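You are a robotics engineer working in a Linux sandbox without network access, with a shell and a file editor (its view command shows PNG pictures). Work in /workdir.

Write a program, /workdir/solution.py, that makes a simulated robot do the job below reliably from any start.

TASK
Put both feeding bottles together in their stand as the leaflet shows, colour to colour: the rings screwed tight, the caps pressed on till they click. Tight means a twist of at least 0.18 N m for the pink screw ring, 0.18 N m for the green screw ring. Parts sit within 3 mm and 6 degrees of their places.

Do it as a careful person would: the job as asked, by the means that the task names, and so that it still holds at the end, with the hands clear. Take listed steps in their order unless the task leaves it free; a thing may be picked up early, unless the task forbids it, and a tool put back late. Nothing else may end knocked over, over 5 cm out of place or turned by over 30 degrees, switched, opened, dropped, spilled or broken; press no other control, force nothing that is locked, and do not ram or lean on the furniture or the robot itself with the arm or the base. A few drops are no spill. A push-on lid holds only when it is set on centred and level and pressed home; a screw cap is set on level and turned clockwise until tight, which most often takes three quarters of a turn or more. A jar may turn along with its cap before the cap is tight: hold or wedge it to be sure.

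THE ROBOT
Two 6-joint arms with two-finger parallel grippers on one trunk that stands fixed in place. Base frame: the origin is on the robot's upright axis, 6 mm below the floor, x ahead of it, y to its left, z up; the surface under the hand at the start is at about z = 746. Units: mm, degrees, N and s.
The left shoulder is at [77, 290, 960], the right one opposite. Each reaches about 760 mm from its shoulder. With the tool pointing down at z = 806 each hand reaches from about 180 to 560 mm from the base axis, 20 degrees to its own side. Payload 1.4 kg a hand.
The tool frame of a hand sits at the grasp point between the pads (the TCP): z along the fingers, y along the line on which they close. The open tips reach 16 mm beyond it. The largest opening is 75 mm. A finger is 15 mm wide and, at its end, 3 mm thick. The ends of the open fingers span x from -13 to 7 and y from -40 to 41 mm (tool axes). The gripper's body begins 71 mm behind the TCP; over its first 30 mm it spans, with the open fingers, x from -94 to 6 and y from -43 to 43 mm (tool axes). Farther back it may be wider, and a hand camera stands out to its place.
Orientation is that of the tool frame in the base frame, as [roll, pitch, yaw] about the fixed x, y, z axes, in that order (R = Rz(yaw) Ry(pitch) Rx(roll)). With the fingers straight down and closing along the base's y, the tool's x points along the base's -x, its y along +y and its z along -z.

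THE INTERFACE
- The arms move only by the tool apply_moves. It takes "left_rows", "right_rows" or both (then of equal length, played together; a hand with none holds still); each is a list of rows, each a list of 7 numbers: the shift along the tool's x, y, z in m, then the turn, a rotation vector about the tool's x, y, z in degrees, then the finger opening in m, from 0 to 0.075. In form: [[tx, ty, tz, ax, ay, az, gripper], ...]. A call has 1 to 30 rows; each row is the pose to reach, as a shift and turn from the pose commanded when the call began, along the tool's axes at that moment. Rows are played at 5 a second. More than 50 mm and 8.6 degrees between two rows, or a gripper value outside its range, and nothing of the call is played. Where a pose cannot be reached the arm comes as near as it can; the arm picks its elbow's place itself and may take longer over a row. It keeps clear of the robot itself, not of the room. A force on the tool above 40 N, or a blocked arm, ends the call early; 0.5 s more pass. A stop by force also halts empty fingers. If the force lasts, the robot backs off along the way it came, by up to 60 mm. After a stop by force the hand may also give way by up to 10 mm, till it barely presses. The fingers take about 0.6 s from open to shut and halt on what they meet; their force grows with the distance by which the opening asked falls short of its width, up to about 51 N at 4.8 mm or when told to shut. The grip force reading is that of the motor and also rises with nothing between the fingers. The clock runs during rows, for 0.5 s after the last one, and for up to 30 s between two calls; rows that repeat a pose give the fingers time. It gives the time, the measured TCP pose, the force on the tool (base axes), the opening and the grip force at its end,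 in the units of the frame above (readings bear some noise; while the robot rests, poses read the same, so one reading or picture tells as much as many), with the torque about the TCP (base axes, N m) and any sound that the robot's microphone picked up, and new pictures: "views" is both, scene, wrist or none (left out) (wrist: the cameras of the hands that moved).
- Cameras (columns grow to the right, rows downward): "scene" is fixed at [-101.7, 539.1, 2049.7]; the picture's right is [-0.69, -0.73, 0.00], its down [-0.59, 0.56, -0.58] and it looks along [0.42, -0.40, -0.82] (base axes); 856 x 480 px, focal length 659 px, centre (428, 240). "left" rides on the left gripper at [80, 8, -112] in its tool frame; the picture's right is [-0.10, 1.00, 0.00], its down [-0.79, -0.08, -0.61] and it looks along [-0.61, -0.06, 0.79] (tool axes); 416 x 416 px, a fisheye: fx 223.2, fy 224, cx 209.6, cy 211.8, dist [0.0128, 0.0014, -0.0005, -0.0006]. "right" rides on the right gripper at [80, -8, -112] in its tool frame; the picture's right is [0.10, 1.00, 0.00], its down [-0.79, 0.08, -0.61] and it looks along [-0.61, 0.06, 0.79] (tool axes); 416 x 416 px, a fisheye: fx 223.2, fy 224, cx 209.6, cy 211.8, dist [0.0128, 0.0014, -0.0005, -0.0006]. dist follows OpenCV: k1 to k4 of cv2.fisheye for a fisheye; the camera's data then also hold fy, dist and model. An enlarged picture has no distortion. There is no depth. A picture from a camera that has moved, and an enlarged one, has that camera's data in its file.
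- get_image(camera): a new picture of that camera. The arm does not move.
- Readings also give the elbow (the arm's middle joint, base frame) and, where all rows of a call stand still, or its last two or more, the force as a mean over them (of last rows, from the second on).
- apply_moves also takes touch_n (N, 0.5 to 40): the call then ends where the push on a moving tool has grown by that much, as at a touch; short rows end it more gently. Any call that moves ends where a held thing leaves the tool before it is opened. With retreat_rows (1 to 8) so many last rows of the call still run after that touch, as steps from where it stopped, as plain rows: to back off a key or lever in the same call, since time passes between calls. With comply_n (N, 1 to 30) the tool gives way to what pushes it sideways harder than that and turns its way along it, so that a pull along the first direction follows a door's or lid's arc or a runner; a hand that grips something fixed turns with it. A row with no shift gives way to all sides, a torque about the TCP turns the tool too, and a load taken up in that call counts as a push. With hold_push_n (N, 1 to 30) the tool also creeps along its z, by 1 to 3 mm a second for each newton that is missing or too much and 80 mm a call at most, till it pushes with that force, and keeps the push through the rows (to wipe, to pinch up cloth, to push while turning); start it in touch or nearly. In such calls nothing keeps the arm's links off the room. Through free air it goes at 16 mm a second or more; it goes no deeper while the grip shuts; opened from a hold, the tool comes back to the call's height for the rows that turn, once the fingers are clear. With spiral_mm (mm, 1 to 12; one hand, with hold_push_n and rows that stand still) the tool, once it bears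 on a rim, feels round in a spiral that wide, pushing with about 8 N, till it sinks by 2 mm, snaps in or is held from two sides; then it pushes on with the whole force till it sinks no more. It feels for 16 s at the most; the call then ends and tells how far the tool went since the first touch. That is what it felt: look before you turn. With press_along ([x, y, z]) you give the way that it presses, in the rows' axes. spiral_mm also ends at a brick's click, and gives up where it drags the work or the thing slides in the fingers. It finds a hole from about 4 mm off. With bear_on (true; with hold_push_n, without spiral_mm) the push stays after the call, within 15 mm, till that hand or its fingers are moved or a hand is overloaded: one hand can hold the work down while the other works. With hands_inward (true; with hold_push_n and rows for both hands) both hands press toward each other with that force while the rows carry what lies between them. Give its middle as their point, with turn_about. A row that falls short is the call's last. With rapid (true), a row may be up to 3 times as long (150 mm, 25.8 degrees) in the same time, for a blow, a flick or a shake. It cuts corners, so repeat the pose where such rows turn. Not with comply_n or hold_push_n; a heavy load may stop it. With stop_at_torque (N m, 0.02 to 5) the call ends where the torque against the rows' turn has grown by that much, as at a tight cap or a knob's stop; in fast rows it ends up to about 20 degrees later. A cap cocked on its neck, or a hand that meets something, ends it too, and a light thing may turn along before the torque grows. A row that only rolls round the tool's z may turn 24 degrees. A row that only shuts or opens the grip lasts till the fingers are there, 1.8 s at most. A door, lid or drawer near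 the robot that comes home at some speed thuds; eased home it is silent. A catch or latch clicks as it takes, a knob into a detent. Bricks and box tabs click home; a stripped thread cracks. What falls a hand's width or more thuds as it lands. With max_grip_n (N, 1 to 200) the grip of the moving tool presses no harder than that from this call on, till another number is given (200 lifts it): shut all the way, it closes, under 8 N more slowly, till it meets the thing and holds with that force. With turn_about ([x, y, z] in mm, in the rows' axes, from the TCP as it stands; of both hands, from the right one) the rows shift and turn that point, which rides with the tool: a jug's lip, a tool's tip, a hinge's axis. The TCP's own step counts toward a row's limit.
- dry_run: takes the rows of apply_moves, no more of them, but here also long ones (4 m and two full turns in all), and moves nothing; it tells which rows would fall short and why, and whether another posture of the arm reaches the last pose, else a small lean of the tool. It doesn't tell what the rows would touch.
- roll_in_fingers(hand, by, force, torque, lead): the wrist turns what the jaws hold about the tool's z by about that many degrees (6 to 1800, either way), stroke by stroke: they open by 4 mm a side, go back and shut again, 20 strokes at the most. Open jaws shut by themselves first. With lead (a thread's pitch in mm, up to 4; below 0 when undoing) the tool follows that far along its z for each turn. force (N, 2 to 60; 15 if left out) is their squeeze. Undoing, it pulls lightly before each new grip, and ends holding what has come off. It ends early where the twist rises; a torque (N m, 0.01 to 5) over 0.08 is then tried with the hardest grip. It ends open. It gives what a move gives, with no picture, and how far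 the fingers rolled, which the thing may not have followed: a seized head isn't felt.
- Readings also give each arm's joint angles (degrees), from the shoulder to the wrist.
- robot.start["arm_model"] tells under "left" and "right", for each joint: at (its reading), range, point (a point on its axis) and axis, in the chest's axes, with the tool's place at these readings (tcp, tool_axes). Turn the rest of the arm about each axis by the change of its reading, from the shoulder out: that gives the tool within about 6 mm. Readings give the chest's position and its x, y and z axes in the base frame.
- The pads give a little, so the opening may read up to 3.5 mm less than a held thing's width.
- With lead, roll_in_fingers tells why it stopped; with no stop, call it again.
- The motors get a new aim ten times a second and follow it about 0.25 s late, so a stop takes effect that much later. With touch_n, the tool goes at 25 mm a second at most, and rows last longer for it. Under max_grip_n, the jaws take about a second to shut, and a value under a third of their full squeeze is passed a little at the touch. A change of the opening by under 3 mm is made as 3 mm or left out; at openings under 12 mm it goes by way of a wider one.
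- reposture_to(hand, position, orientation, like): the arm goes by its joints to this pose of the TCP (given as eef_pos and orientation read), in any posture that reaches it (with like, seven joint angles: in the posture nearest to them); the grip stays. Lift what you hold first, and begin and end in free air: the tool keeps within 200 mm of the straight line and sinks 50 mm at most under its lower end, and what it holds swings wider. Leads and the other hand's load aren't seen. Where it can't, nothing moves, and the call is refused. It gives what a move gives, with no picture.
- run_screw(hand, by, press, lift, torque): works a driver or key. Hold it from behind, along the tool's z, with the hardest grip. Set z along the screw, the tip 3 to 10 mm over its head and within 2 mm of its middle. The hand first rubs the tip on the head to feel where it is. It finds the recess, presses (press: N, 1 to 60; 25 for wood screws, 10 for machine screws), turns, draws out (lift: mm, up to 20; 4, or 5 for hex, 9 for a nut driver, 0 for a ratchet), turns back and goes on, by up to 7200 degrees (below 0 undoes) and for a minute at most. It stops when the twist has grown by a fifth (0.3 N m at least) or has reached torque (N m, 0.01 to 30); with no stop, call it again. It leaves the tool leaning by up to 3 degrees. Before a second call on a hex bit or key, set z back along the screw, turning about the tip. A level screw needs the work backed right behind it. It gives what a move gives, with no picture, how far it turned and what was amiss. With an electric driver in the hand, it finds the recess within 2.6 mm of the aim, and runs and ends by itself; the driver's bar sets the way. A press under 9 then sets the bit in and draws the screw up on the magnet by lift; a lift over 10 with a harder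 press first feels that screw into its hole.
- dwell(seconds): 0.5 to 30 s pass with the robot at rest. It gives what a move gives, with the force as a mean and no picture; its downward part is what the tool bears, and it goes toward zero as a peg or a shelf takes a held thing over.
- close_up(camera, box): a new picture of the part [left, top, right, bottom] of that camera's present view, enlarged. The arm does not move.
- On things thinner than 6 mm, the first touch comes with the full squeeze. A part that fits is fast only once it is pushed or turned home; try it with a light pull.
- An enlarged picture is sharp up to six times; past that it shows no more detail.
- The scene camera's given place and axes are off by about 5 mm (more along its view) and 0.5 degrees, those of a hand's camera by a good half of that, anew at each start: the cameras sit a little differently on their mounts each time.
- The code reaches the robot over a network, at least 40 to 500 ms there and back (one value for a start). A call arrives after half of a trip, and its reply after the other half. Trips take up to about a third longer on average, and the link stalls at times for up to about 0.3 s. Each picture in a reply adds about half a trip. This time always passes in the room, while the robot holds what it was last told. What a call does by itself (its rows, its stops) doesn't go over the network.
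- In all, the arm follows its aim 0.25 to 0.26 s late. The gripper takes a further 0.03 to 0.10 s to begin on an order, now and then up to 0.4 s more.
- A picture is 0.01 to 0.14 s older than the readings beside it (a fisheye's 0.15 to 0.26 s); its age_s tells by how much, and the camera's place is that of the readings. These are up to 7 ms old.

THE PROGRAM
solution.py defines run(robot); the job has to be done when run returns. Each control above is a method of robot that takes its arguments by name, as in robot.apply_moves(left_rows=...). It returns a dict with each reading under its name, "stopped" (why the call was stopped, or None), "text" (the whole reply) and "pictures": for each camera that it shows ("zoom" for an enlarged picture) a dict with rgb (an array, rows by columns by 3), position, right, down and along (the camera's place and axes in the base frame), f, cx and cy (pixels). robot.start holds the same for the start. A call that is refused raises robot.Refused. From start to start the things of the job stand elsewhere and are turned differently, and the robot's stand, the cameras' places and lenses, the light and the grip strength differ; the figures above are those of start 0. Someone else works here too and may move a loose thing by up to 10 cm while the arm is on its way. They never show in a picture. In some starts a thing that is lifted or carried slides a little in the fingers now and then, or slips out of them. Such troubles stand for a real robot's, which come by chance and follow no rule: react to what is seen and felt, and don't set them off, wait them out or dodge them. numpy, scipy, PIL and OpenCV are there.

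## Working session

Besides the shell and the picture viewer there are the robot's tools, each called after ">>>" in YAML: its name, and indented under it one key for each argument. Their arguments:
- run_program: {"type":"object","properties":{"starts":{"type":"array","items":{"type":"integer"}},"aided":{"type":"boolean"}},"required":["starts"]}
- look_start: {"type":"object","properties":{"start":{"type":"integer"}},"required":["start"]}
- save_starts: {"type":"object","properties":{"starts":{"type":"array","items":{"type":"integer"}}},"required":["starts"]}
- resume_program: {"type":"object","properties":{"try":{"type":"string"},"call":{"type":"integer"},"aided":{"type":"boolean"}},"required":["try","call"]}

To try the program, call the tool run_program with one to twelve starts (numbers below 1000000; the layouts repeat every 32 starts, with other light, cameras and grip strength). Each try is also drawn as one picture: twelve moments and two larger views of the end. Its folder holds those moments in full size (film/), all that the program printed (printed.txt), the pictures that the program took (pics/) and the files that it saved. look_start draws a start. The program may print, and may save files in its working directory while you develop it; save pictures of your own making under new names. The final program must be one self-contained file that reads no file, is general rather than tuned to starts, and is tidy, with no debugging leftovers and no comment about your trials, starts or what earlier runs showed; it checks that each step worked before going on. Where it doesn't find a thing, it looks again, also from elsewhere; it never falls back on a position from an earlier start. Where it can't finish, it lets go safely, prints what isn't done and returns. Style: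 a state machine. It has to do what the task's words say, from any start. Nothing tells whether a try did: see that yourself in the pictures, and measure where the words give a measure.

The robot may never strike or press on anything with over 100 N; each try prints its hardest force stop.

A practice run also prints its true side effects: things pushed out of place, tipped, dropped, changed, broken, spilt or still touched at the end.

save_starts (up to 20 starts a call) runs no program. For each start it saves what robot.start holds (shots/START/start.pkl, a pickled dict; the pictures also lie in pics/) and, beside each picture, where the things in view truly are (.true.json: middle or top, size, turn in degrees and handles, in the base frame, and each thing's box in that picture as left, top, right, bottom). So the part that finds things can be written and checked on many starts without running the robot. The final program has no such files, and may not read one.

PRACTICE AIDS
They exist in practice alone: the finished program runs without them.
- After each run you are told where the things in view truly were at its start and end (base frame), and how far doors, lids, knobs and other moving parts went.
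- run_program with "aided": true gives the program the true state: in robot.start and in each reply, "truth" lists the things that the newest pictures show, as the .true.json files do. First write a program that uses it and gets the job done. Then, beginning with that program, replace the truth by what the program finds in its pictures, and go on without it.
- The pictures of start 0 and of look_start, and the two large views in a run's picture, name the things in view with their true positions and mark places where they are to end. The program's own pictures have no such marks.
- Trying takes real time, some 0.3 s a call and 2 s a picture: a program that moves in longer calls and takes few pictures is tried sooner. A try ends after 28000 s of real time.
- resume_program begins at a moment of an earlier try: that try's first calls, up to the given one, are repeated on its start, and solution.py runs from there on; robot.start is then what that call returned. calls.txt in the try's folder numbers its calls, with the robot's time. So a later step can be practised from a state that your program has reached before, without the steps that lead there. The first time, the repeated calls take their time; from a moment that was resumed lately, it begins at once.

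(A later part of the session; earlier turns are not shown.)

View /workdir/view/a.png

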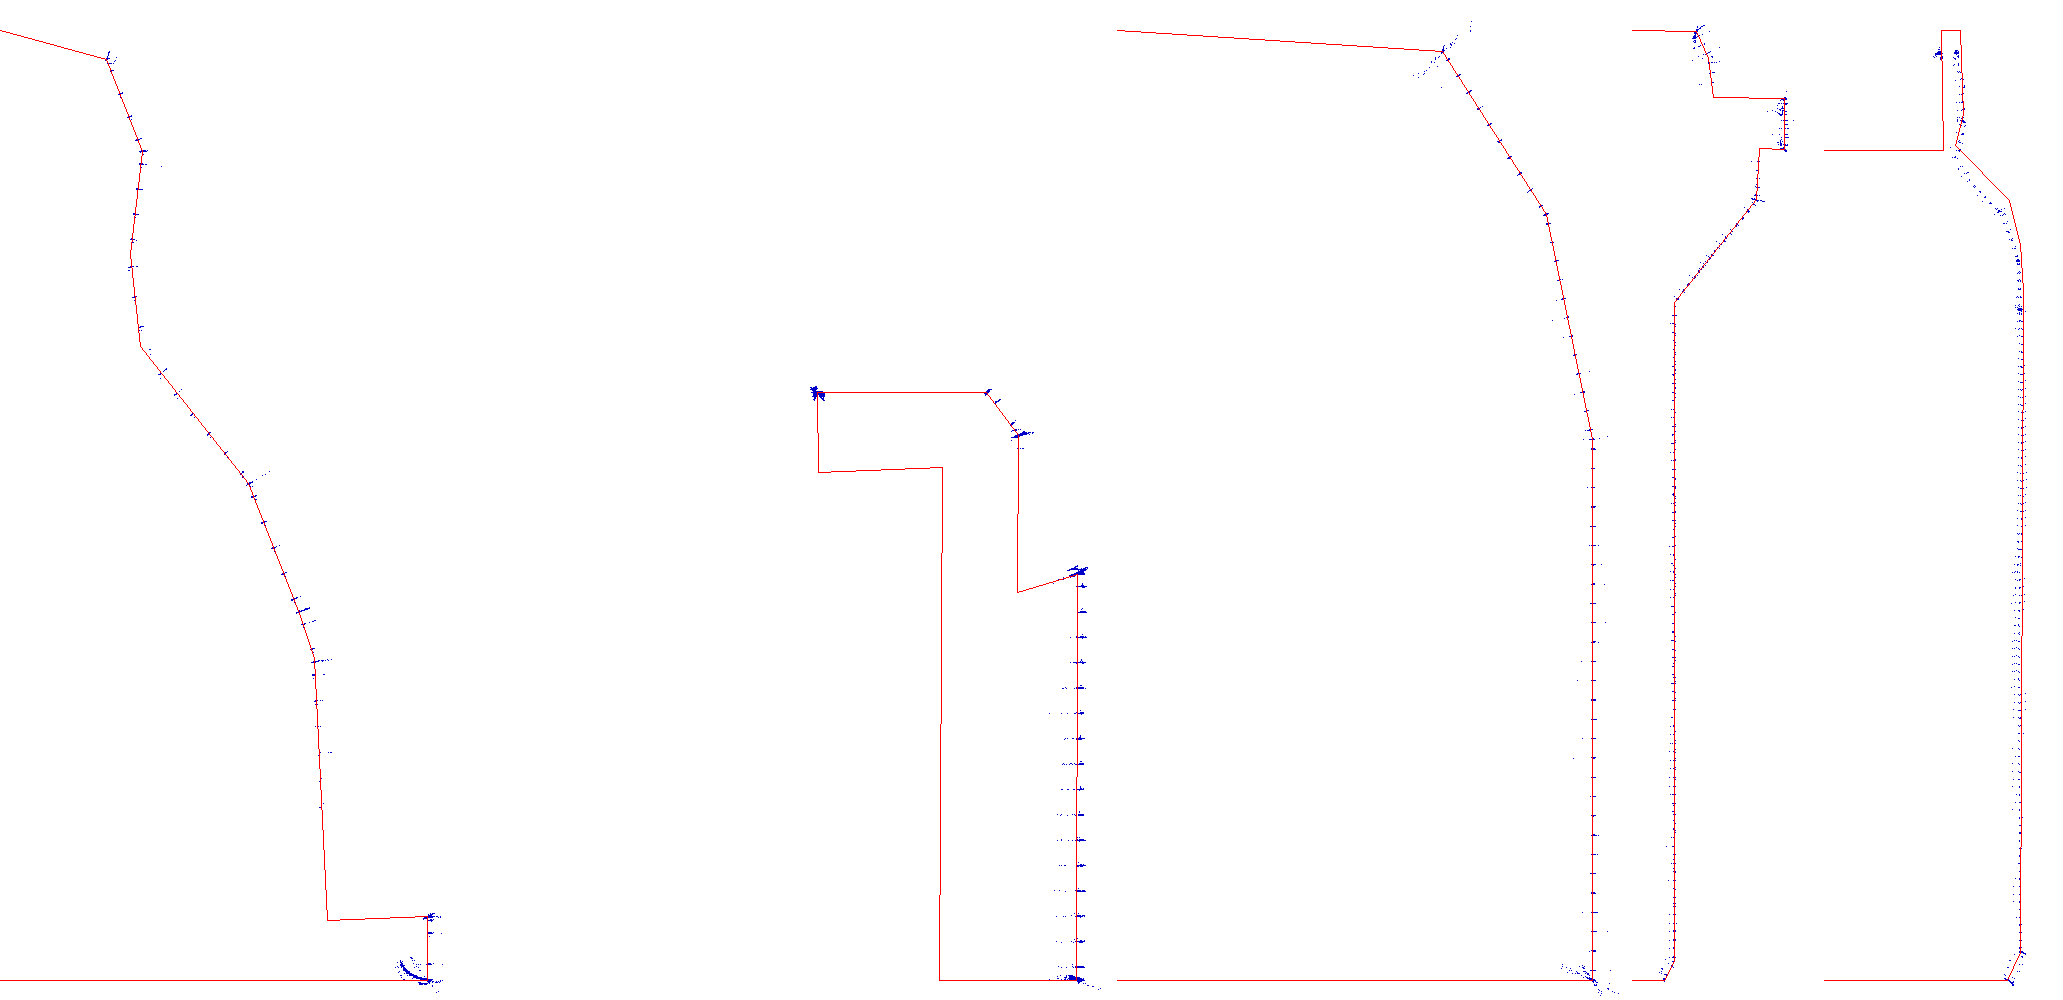

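```bash
cd /workdir && ls && ls exp src tools runs && cat exp/base.py
```

```text
exp
lay.txt
pics
runs
shots
solution.py
src
start0
tools
view
exp:
base.py
e1.py
e2.py
e3.py

runs:
003_start4
004_start4
005_start15
005_start26
005_start30
006_start26
006_start30
007_start12
007_start15
007_start4
007_start7

src:
10_geometry.py
20_shapes.py
30_vision.py

tools:
campose.py
colstat.py
jan.py
k0.py
lay.py
layplot.py
lib.py
mont.py
prof2.py
proffit.py
import numpy as np, cv2, pickle, time, os
from scipy.spatial.transform import Rotation as Rot
np.set_printoptions(suppress=True,precision=2,linewidth=200)
SIDE={'left':1,'right':-1}
DOWN=np.diag([-1.,1.,-1.])
def rot(axis,deg):
    a=np.radians(deg);c,s=np.cos(a),np.sin(a)
    return np.array({'x':[[1,0,0],[0,c,-s],[0,s,c]],'y':[[c,0,s],[0,1,0],[-s,0,c]],'z':[[c,-s,0],[s,c,0],[0,0,1]]}[axis],float)
def pose(R,p):
    T=np.eye(4);T[:3,:3]=R;T[:3,3]=p;return T
def inv(T): return pose(T[:3,:3].T,-T[:3,:3].T@T[:3,3])
def rv(R): return Rot.from_matrix(R[:3,:3]).as_rotvec(degrees=True)
def rm(v): return Rot.from_rotvec(v,degrees=True).as_matrix()
def canon(h,j):
    s=SIDE[h];return np.array([-s*j[0],j[1],j[3]-90,j[4]-90,s*(j[5]-90),s*j[6]])
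def fk(h,q):
    R=rot('z',q[0]);p=np.array([60,300*SIDE[h],960.])+R@[20,0,0]
    R=R@rot('y',q[1]);p=p+R@[0,0,264]
    R=R@rot('y',q[2]);p=p+R@[245,0,60]
    R=R@rot('y',q[3]);p=p+R@[0,0,-74]
    R=R@rot('x',q[4])@rot('z',q[5])@DOWN
    return pose(R,p+R@[44,0,166.3])
def ik(h,T):
    R=T[:3,:3]@DOWN;w=T[:3,3]-T[:3,:3]@[44,0,166.3]-[60,300*SIDE[h],960]
    az=np.degrees(np.arctan2(w[1],w[0]));M=rot('z',-az)@R
    a5=np.degrees(np.arcsin(-M[1,2]));pit=np.arctan2(M[0,2],M[2,2]);a6=np.degrees(np.arctan2(M[1,0],M[1,1]))
    r=np.hypot(w[0],w[1])-20+74*np.sin(pit);z=w[2]+74*np.cos(pit);L=np.hypot(245,60)
    c=(r*r+z*z-264**2-L*L)/(2*264*L);e=np.arccos(np.clip(c,-1,1))
    a2=np.degrees(np.arctan2(r,z)-np.arctan2(L*np.sin(e),264+L*np.cos(e)));a3=np.degrees(e-np.arctan2(245,60))
    return np.array([az,a2,a3,np.degrees(pit)-a2-a3,a5,a6])
def jac(h,q):
    T=fk(h,q);J=np.zeros((6,6))
    for i in range(6):
        U=fk(h,q+np.eye(6)[i]*0.01);J[:3,i]=(U[:3,3]-T[:3,3])/1000/np.radians(.01);J[3:,i]=rv(U[:3,:3]@T[:3,:3].T)/.01
    return J
def tool(p,az=0,tilt=0,roll=0): return pose(rot('z',az)@rot('y',-tilt)@rot('z',roll)@DOWN,p)
def azim(h,p): return np.degrees(np.arctan2(p[1]-300*SIDE[h],p[0]-60))
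class X:
    def __init__(s,robot):
        s.robot=robot;s.r=robot.start;s.log=[('start',{},robot.start)]
        s.g={h:min(75,s.r[h+'_grip_width']) for h in SIDE};s.cmd={h:s.T(h) for h in SIDE}
    def T(s,h): return pose(Rot.from_euler('xyz',s.r[h+'_orientation'],degrees=True).as_matrix(),s.r[h+'_eef_pos'])
    def q(s,h): return canon(h,s.r[h+'_joint angles'])
    def call(s,name,**k):
        r=getattr(s.robot,name)(**k);s.log.append((name,k,r))
        if 'left_eef_pos' in r: s.r=r
        return r
    def rows(s,A,B,g,mm=30,deg=7):
        D=inv(A)@B;v=rv(D);n=int(max(1,np.ceil(np.linalg.norm(D[:3,3])/mm),np.ceil(np.linalg.norm(v)/deg)))
        n=min(n,28)
        return [[*map(float,D[:3,3]*k/n/1000),*map(float,v*k/n),g/1000] for k in range(1,n+1)]
    def go(s,h,B,mm=30,deg=7,hold=0,rel=False,**k):
        A=s.T(h) if rel else s.cmd[h]
        rows=s.rows(A,B,s.g[h],mm,deg);rows+=rows[-1:]*hold
        r=s.call('apply_moves',**{h+'_rows':rows},**k);s.cmd[h]=s.cmd[h]@inv(A)@B
        s.show(h,B);return r
    def show(s,h,B=None):
        r=s.r;T=s.T(h)
        print(len(s.log)-1,h,'p',T[:3,3],*(('err',T[:3,3]-B[:3,3],rv(T[:3,:3]@B[:3,:3].T)) if B is not None else ()),'F',r[h+'_wrist_force'],'M',r[h+'_torque'],'g',r[h+'_grip_width'],r[h+'_gripper_force'],r['stopped'] or '',[l for l in r['text'].split('\n') if not l.startswith(('left_','right_','time_s','chest','left joints allow','right joints allow'))] or '')
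    def grip(s,h,g,n=1,**k):
        s.g[h]=g;r=s.call('apply_moves',**{h+'_rows':[[0,0,0,0,0,0,g/1000]]*n},**k);s.show(h);return r
    def save(s): pickle.dump(s.log,open('log.pkl','wb'))
def run(robot):
    x=X(robot)
    try: main(x)
    finally: x.save()
def things(r):
    tr=r['truth'];return tr['things'] if isinstance(tr,dict) else tr
LO=np.array([-140,-85,-70,-175,-85,-115]);HI=np.array([140,115,80,-5,85,115])
def ok(h,T):
    q=ik(h,T);return np.all(q>LO)&np.all(q<HI)&(np.linalg.norm(fk(h,q)-T)<.1)
def jgo(x,h,B,hold=2,quiet=True,**k):
    qa,qb=ik(h,x.cmd[h]),ik(h,B);D=inv(x.cmd[h])@B
    n=int(min(27,max(2,np.linalg.norm(D[:3,3])/25,np.linalg.norm(rv(D))/5.5,abs(qb-qa).max()/5.5)+1));rows=[]
    for i in range(1,n+1):
        D=inv(x.cmd[h])@fk(h,qa+(qb-qa)*i/n);rows.append([*map(float,D[:3,3]/1000),*map(float,rv(D)),x.g[h]/1000])
    r=x.call('apply_moves',**{h+'_rows':rows+rows[-1:]*hold},**k);x.cmd[h]=B
    if not quiet or r['stopped'] or 'out of reach' in r['text']: x.show(h,B)
    return r
def pix(c,P):
    d=np.array([c['right'],c['down'],c['along']])@(np.array(P)-c['position'])
    if 'dist' in c:
        r=np.hypot(*d[:2]);return d[:2]/r*np.arctan2(r,d[2])*c['f']+[c['cx'],c['cy']],np.linalg.norm(d)
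    return d[:2]/d[2]*c['f']+[c['cx'],c['cy']],d[2]
def zoom(x,cam,c,P,mm):
    u,d=pix(c,P);m=mm/d*c['f'];H,W=c['rgb'].shape[:2]
    b=[int(max(u[0]-m,0)),int(max(u[1]-m,0)),int(min(u[0]+m,W)),int(min(u[1]+m,H))]
    if b[2]-b[0]<8 or b[3]-b[1]<8: return None
    r=x.call('close_up',camera=cam,box=b);cv2.imwrite(f"z{len(x.log)-1:03d}_{cam}.png",r['pictures']['zoom']['rgb'][...,::-1]);return r
```

```bash
cd /workdir && cat src/10_geometry.py src/20_shapes.py src/30_vision.py
```

```text
import itertools
from dataclasses import dataclass, field
from functools import cached_property

import cv2
import numpy as np
from scipy.ndimage import gaussian_filter1d
from scipy.spatial.transform import Rotation

# ---------------------------------------------------------------- geometry (mm, degrees)

X, Y, Z = np.eye(3)
norm = np.linalg.norm


def unit(v):
    return v / np.maximum(norm(v, axis=-1, keepdims=True), 1e-9)


def turn(vector):
    """Rotation matrix of a rotation vector."""
    return cv2.Rodrigues(np.radians(np.asarray(vector, float)))[0]


def turn_of(matrix):
    """Rotation vector of a rotation matrix or pose."""
    return Rotation.from_matrix(matrix[:3, :3]).as_rotvec(degrees=True)


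def pose(rotation=np.eye(3), position=(0, 0, 0)):
    result = np.eye(4)
    result[:3, :3], result[:3, 3] = rotation, position
    return result


def shift(vector):
    return pose(position=vector)


def inverse(frame):
    return pose(frame[:3, :3].T, -frame[:3, :3].T @ frame[:3, 3])


def apply(frame, points):
    return np.asarray(points) @ frame[:3, :3].T + frame[:3, 3]


def about(point, vector):
    """The motion that turns by a rotation vector about a point."""
    rotation = turn(vector)
    return pose(rotation, point - rotation @ point)


def nudged(frame, step):
    """A pose shifted by step[:3] and turned about its origin by step[3:], in the outer axes."""
    return pose(turn(step[3:6]) @ frame[:3, :3], frame[:3, 3] + step[:3])


def step_between(start, end):
    """The step that nudges one pose into another."""
    return np.r_[end[:3, 3] - start[:3, 3], turn_of(end[:3, :3] @ start[:3, :3].T)]


def angle_between(a, b):
    return np.degrees(np.arctan2(norm(np.cross(a, b)), np.dot(a, b)))


def swing(a, b):
    """The shortest rotation vector that takes direction a to direction b."""
    return unit(np.cross(a, b)) * angle_between(a, b)


def heading(vector):
    return np.degrees(np.arctan2(vector[1], vector[0]))


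def circle(radius, height, count=24):
    a = np.linspace(0, 2 * np.pi, count, endpoint=False)
    return np.c_[radius * np.cos(a), radius * np.sin(a), np.full(count, float(height))]


# ---------------------------------------------------------------- shapes of the parts

PAINT, GLASS, HOLLOW = "paint", "glass", "hollow"


@dataclass
class Outline:
    """Points on the edges of a shape, the edges' directions, and the ways out of the shape."""
    points: np.ndarray
    tangents: np.ndarray
    outward: np.ndarray
    colours: np.ndarray

    def part(self, keep):
        return Outline(self.points[keep], self.tangents[keep], self.outward[keep], self.colours[keep])

    @staticmethod
    def joined(pieces):
        points, tangents, outward, colours = zip(*pieces)
        names = np.repeat(colours, [len(p) for p in points])
        return Outline(np.vstack(points), np.vstack(tangents), np.vstack(outward), names)


class Lathe:
    """A solid of revolution, given as corners (radius, height, kind of the face that follows)."""
    CELL = 0.25

    def __init__(self, *corners):
        self.profile = np.array([c[:2] for c in corners], float)
        self.faces = [c[2] if len(c) > 2 else PAINT for c in corners[:-1]]
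        self.radius, self.height = self.profile.max(axis=0)
        self.middle = np.array([0, 0, self.height / 2])
        self.size = np.hypot(self.radius, self.height / 2)
        self.rims = np.array([circle(r, z) for r, z in self.profile])
        section = np.zeros((int(self.height / self.CELL) + 5, int(self.radius / self.CELL) + 3), np.uint8)
        cv2.fillPoly(section, [np.int32(np.round(self.profile / self.CELL + [0, 2]))], 1)
        self.section = cv2.erode(section, np.ones((3, 3), np.uint8)) > 0

    def contains(self, points):
        row = np.clip(points[..., 2] / self.CELL + 2.5, 0, self.section.shape[0] - 1).astype(int)
        column = np.minimum(np.hypot(points[..., 0], points[..., 1]) / self.CELL + 0.5, self.section.shape[1] - 1)
        return self.section[row, column.astype(int)]

    def pieces(self):
        """Convex pieces that make up the outer shape."""
        return np.concatenate([self.rims[:-1], self.rims[1:]], axis=1)

    def outline(self, eye, colour, spacing):
        """The edges that show from the point eye."""
        radii, heights = self.profile.T
        ways = unit(np.diff(self.profile, axis=0))
        normals = np.c_[ways[:, 1], -ways[:, 0]]
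        distance, bearing = np.hypot(eye[0], eye[1]), np.arctan2(eye[1], eye[0])
        pieces = []

        def spun(vector, angles):
            vector = np.broadcast_to(vector, (len(angles), 2))
            return np.stack([vector[:, 0] * np.cos(angles), vector[:, 0] * np.sin(angles), vector[:, 1]], axis=1)

        def faces_eye(i, angles):
            return normals[i, 0] * (distance * np.cos(angles - bearing) - radii[i]) + normals[i, 1] * (eye[2] - heights[i]) > 0

        for i in range(1, len(radii) - 1):
            before, after = self.faces[i - 1], self.faces[i]
            angles = np.arange(0, 2 * np.pi, min(spacing / radii[i], 0.5))
            first, second = faces_eye(i - 1, angles), faces_eye(i, angles)
            if before == after == HOLLOW or ways[i] @ normals[i - 1] > 0.01:
                continue
            if after == HOLLOW:
                shown, outward, name = first, ways[i - 1], "any"
            elif before == HOLLOW:
                shown, outward, name = second, -ways[i], "any"
            elif before != after:
                shown, outward, name = first & second, ways[i - 1] if before == PAINT else -ways[i], colour
            else:
                shown, outward, name = first != second, normals[i - 1] + normals[i], colour if after == PAINT else "any"
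            angles = angles[shown]
            pieces.append((spun(self.profile[i], angles), spun([1, 0], angles + np.pi / 2), spun(outward, angles), name))
        for i in np.flatnonzero(normals[:, 0] > 0.01):
            cosine = (radii[i] - normals[i, 1] * (eye[2] - heights[i]) / normals[i, 0]) / max(distance, 1e-6)
            count = int(norm(self.profile[i + 1] - self.profile[i]) / spacing)
            if abs(cosine) < 1 and count:
                along = self.profile[i] + np.outer((np.arange(count) + 0.5) / count, self.profile[i + 1] - self.profile[i])
                for side in (1, -1):
                    angles = np.full(count, bearing + side * np.arccos(cosine))
                    pieces.append((spun(along, angles), spun(ways[i], angles), spun(normals[i], angles),
                                   colour if self.faces[i] == PAINT else "any"))
        edges = Outline.joined(pieces)
        steps = np.arange(1.5, 50, 2.0)[:, None] * unit(eye - edges.points)[:, None]
        covered = self.contains(edges.points[:, None] + steps).any(axis=1)
        if GLASS not in self.faces:
            covered |= self.contains(edges.points[:, None] - steps).any(axis=1) & (edges.colours != "any")
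        return edges.part(~covered)


class StandShape:
    """The wooden stand: its x axis runs from the pink hole to the green one."""
    HOLES = {"pink": np.array([-52.0, 0, 0]), "green": np.array([52.0, 0, 0])}
    MARK_RADII = (29.5, 37.0)
    FLOOR = 6.0
    radius, height, size = 46.0, 36.0, 100.0
    middle = np.array([0, 0, 36.0])

    def pieces(self):
        return np.vstack([circle(self.radius, z) + hole for hole in self.HOLES.values() for z in (0, self.height)])[None]

    def outline(self, eye, colour, spacing):
        pieces = []
        for (name, hole), (radius, way) in itertools.product(self.HOLES.items(), zip(self.MARK_RADII, (-1, 1))):
            radial = circle(1, 0, max(12, int(6.3 * radius / spacing)))
            pieces.append((hole + radius * radial + self.height * Z, np.cross(Z, radial), way * radial, name))
        return Outline.joined(pieces)


SHAPES = {
    "stand": StandShape(),
    "bottle": Lathe((0, 0, GLASS), (23.5, 0, GLASS), (26, 2.5, GLASS), (26.15, 60, PAINT), (26.15, 92, GLASS),
                    (26, 98, GLASS), (23.7, 104, GLASS), (17.5, 111, GLASS), (18, 114, GLASS), (18, 126, GLASS),
                    (15.8, 126, HOLLOW), (15.8, 110, HOLLOW), (0, 110)),
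    "tube": Lathe((0, 0), (4, 0), (5, 2), (5, 80), (14, 92), (15, 98), (18, 98), (18, 104), (9, 104), (9, 109),
                  (7, 112), (0, 112)),
    "teat": Lathe((0, 0), (18, 0), (18, 2.5), (13.4, 2.5), (13.2, 12), (12.4, 17), (10, 22.5), (5.2, 28),
                  (5.4, 31), (6, 35), (4.4, 39), (0, 40)),
    "ring": Lathe((19, 20.5, HOLLOW), (19, 0), (24.4, 0), (24.4, 15.5), (22, 15.5), (22, 21.7), (20.9, 23.5),
                  (14, 23.5, HOLLOW), (14, 20.5, HOLLOW), (19, 20.5)),
    "cap": Lathe((0, 0), (25, 0), (25, 28), (22.4, 41), (17, 49), (0, 50)),
}

# ---------------------------------------------------------------- pictures

# Each colour is a stretch in the plane (log R/G, log B/G), measured from the colour of the table.
COLOURS = {
    "table": ((-0.03, 0.04), (0.02, -0.04)),
    "grey": ((0.08, -0.14), (0.17, -0.27)),
    "pink": ((0.34, -0.11), (1.50, 0.42)),
    "green": ((-0.16, -0.48), (-1.30, -1.20)),
    "blue": ((-0.25, 0.10), (-1.30, 0.70)),
    "amber": ((0.27, -0.62), (0.52, -1.50)),
    "wood": ((0.27, -0.43), (0.60, -0.88)),
}
TINT_RANGE, TINT_CELLS = 1.6, 256


def colour_tables():
    """For each colour, how surely a tint belongs to it."""
    axis = np.linspace(-TINT_RANGE, TINT_RANGE, TINT_CELLS)
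    grid = np.stack(np.meshgrid(axis, axis, indexing="ij"), axis=-1)
    weights = {}
    for name, ends in COLOURS.items():
        start, way = np.array(ends[0]), np.subtract(ends[1], ends[0])
        share = np.clip((grid - start) @ way / (way @ way), 0, 1)
        weights[name] = np.exp(-norm(grid - start - share[..., None] * way, axis=-1) / 0.025)
    total = sum(weights.values())
    return {name: np.float32(weight / total) for name, weight in weights.items()}


COLOUR_TABLES = colour_tables()


def tints_of(rgb):
    logs = np.log(cv2.GaussianBlur(np.float32(rgb), (0, 0), 0.7) + 6)
    return np.dstack([logs[..., 0] - logs[..., 1], logs[..., 2] - logs[..., 1]])


def sample(image, pixels):
    flat = np.float32(pixels.reshape(pixels.shape[0], -1, 2))
    values = cv2.remap(image, flat, None, cv2.INTER_LINEAR, borderMode=cv2.BORDER_REPLICATE)
    return values.reshape(pixels.shape[:-1] + image.shape[2:])


class Picture:
    """A picture with its lens and the pose of its camera (x right, y down, z along the view)."""

    def __init__(self, shot, place, table_tint):
        self.rgb = np.float32(shot["rgb"])
        self.focal = np.array([shot["f"], shot.get("fy", shot["f"])])
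        self.centre = np.array([shot["cx"], shot["cy"]]) - 0.5
        self.fisheye = shot.get("dist")
        self.place, self.table_tint = place, table_tint
        self.hidden = np.zeros(self.rgb.shape[:2], np.uint8)
        self._colours = {}

    @cached_property
    def _cells(self):
        scaled = (tints_of(self.rgb) - self.table_tint + TINT_RANGE) / (2 * TINT_RANGE) * (TINT_CELLS - 1)
        return np.clip(scaled + 0.5, 0, TINT_CELLS - 1).astype(int)

    def colour(self, name):
        """How surely each pixel has that colour."""
        if name not in self._colours:
            self._colours[name] = COLOUR_TABLES[name][self._cells[..., 0], self._cells[..., 1]]
        return self._colours[name]

    def _bend(self, angle):
        k1, k2, k3, k4 = self.fisheye
        square = np.minimum(angle * angle, 2.5)
        return 1 + square * (k1 + square * (k2 + square * (k3 + square * k4)))

    def project(self, points):
        local = (points - self.place[:3, 3]) @ self.place[:3, :3]
        if self.fisheye is None:
            return local[..., :2] / np.maximum(local[..., 2:], 5.0) * self.focal + self.centre
        off_axis = np.hypot(local[..., :1], local[..., 1:2]) + 1e-9
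        angle = np.arctan2(off_axis, local[..., 2:])
        return local[..., :2] * (angle * self._bend(angle) / off_axis) * self.focal + self.centre

    def rays(self, pixels):
        flat = (pixels - self.centre) / self.focal
        radius = norm(flat, axis=-1, keepdims=True) + 1e-9
        angle = np.arctan(radius) if self.fisheye is None else radius / self._bend(radius / self._bend(radius))
        return np.concatenate([flat / radius * np.sin(angle), np.cos(angle)], axis=-1) @ self.place[:3, :3].T

    def on_level(self, pixels, height):
        """Where the rays through these pixels meet a level plane."""
        rays = self.rays(pixels)
        return self.place[:3, 3] + rays * (height - self.place[2, 3]) / np.minimum(rays[..., 2:], -1e-3)

    def scale(self, point):
        """Pixels per mm near a point."""
        local = (point - self.place[:3, 3]) @ self.place[:3, :3]
        return self.focal[0] / max(local[2] if self.fisheye is None else norm(local), 20)

    def shows(self, pixels, hidden=None):
        """Which pixels lie in the picture with nothing known in front of them."""
        limit = np.array(self.rgb.shape[1::-1])
        inside = ((pixels > 3) & (pixels < limit - 4)).all(axis=-1)
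        if self.fisheye is not None:
            inside &= norm((pixels - self.centre) / self.focal, axis=-1) < 1.06
        cells = np.clip(pixels + 0.5, 0, limit - 1).astype(int)
        return inside & ((self.hidden if hidden is None else hidden)[cells[..., 1], cells[..., 0]] == 0)

    def cover(self, pieces, margin=0):
        """A mask of the pixels that these convex pieces cover."""
        mask = np.zeros_like(self.hidden)
        for piece in pieces:
            if ((piece - self.place[:3, 3]) @ self.place[:3, 2]).max() > 5:
                hull = cv2.convexHull(np.int32(np.clip(self.project(piece), -8000, 8000) * 4))
                cv2.fillConvexPoly(mask, hull, 1, shift=2)
        width = 2 * int(round(margin)) + 1
        return cv2.dilate(mask, cv2.getStructuringElement(cv2.MORPH_ELLIPSE, (width, width)))


# ---------------------------------------------------------------- fitting a shape to a picture

@dataclass
class Fit:
    """A pose found in a picture. The weight is the inverse covariance of a step that nudges it."""
    pose: np.ndarray
    weight: np.ndarray
    support: float
    seen: float

    @property
    def good(self):
        return self.support > 0.6 and self.seen > 0.3


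def trace(picture, frame, edges):
    """Points of an outline in the room and in the picture, with its normals in the picture."""
    points = apply(frame, edges.points)
    pixels = picture.project(points)
    along = picture.project(points + 0.1 * edges.tangents @ frame[:3, :3].T) - pixels
    outward = picture.project(points + 0.1 * edges.outward @ frame[:3, :3].T) - pixels
    normals = unit(along[:, ::-1] * [1, -1])
    return points, pixels, normals * np.where((normals * outward).sum(axis=1) < 0, -1, 1)[:, None]


def best_slide(picture, pixels, normals, colours, reach, stride):
    """The shift in the picture that lays an outline best on the borders of its colours."""
    steps = np.arange(-np.ceil(reach / stride), np.ceil(reach / stride) + 1) * stride
    slides = np.stack(np.meshgrid(steps, steps), axis=-1).reshape(-1, 2)
    score = np.zeros(len(slides))
    for name in set(colours) - {"any"}:
        chosen = colours == name
        share = cv2.GaussianBlur(picture.colour(name) * (picture.hidden == 0), (0, 0), stride / 2)
        spots, across = pixels[chosen][:, None] + slides, stride * normals[chosen][:, None]
        score += np.maximum(sample(share, spots - across) - sample(share, spots + across), 0).sum(axis=0)
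    return slides[np.argmax(score * (1 - 0.25 * (norm(slides, axis=1) / reach) ** 2))]


def find_edges(picture, pixels, normals, colours, reach):
    """How far along its normal each edge truly lies, and whether it was found."""
    offsets, found = np.zeros(len(pixels)), np.full(len(pixels), reach < 4)
    stride = max(1.0, reach / 10)
    steps = np.arange(-np.ceil(reach / stride) - 3, np.ceil(reach / stride) + 4) * stride
    for name in set(colours) - {"any"}:
        chosen = colours == name
        share = sample(picture.colour(name), pixels[chosen][:, None] + normals[chosen][:, None] * steps[:, None])
        means = (share[:, :-2] + share[:, 1:-1] + share[:, 2:]) / 3
        fall = means[:, :-4] - means[:, 4:]
        best = np.argmax(fall * np.exp(-0.3 * (steps[3:-3] / reach) ** 2), axis=1)
        offsets[chosen], found[chosen] = steps[3:-3][best], fall[np.arange(len(best)), best] > 0.4
    if reach < 8:
        steps = np.arange(-5, 5.1, 0.5)
        values = sample(picture.rgb, pixels[:, None] + normals[:, None] * (offsets[:, None] + steps)[..., None])
        slopes = gaussian_filter1d(values, 1.5, axis=1, order=1)
        hues = slopes - np.where(colours == "any", 0, 0.6)[:, None, None] * slopes.mean(axis=2, keepdims=True)
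        strength = norm(hues, axis=2)
        best = 5 + np.argmax(strength[:, 5:-5], axis=1)
        before, peak, after = (strength[np.arange(len(best)), best + k] for k in (-1, 0, 1))
        offsets += steps[best] + np.clip(0.25 * (before - after) / (before - 2 * peak + after - 1e-9), -0.5, 0.5)
        found &= (peak >= np.maximum(before, after)) & (peak > np.where(colours == "any", 3.0, 1.0))
    return offsets, found


def edge_slopes(picture, frame, points, pixels, normals):
    """How each edge moves along its normal when the pose is nudged."""
    moves = np.stack([((picture.project(points + 0.05 * axis) - pixels) * normals).sum(axis=1) / 0.05 for axis in (X, Y, Z)], axis=1)
    return np.c_[moves, np.radians(np.cross(points - frame[:3, 3], moves))]


def fit_shape(picture, shape, colour, guess, spread, hidden=None):
    """Fits a shape near a guessed pose; spread is the doubt of the guess, as a step about the shape's middle."""
    hidden = picture.hidden if hidden is None else hidden | picture.hidden
    spread = np.asarray(spread, float)
    start = frame = guess @ shift(shape.middle)
    scale = picture.scale(start[:3, 3])
    failure = Fit(guess, np.zeros((6, 6)), 0.0, 0.0)

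    def edges_now():
        edges = shape.outline(apply(inverse(frame), picture.place[:3, 3]) + shape.middle, colour, max(1.0, 2.0 / scale))
        edges.points = edges.points - shape.middle
        return edges

    reach = 2.5 * scale * (spread[:3].max() + np.radians(spread[3:].max()) * shape.size / 2)
    stride = max(2.0, 2.5 * scale, reach / 16)
    if reach > 2 * stride:
        edges = edges_now()
        edges = edges.part(slice(None, None, len(edges.points) // 80 + 1))
        _, pixels, normals = trace(picture, frame, edges)
        slid = picture.project(start[:3, 3]) + best_slide(picture, pixels, normals, edges.colours, reach, stride)
        ray, offset = picture.rays(slid), start[:3, 3] - picture.place[:3, 3]
        depth = (ray * offset / spread[:3] ** 2).sum() / (ray * ray / spread[:3] ** 2).sum()
        frame = pose(start[:3, :3], picture.place[:3, 3] + depth * ray)
        reach = min(reach, 2.5 * stride)
    reaches = [3.0, 3.0, 3.0]
    while reaches[0] < reach:
        reaches.insert(0, reaches[0] * 1.6)
    for count, reach in enumerate(reaches):
        if count in (0, len(reaches) - 2):
            every = edges_now()
        points, pixels, normals = trace(picture, frame, every)
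        shown = picture.shows(pixels, hidden)
        if shown.sum() < 8:
            return failure
        points, pixels, normals, colours = points[shown], pixels[shown], normals[shown], every.colours[shown]
        offsets, found = find_edges(picture, pixels, normals, colours, reach)
        plain = colours == "any"
        slopes = np.c_[edge_slopes(picture, frame, points, pixels, normals), ~plain, plain]
        prior = np.diag(1 / np.r_[spread, 0.15, 0.4] ** 2)
        noise = max(reach / 3 - 0.5, 0.5) * np.sqrt(max(1, len(pixels) / 80)) * np.where(plain, 2, 1)
        step = np.zeros(8)
        for tolerance in (reach / 2, reach / 4, reach / 5):
            weights = found / (1 + ((offsets - slopes @ step) / tolerance) ** 2) ** 2 / noise ** 2
            weight = slopes.T @ (weights[:, None] * slopes)
            step = np.linalg.solve(weight + prior, slopes.T @ (weights * offsets) + prior @ np.r_[step_between(frame, start), 0, 0])
        frame = nudged(frame, step)
    agree = found & (abs(offsets - slopes @ step) < max(0.9, 0.45 * scale))
    judged = ~plain if (~plain).any() else plain
    weight = weight[:6, :6] - weight[:6, 6:] @ np.linalg.solve((weight + prior)[6:, 6:], weight[6:, :6])
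    lever = np.eye(6)
    lever[:3, 3:] = np.radians(np.cross(np.eye(3), frame[:3, :3] @ shape.middle).T)
    seen = judged.sum() / max((every.colours != "any").sum() or len(every.points), 1)
    result = Fit(frame @ shift(-shape.middle), lever.T @ weight @ lever, float(agree[judged].mean()), float(seen))
    result.debug = (pixels, agree, points, normals, offsets - slopes[:, :6] @ step[:6], colours)  # DEBUG
    return result
```

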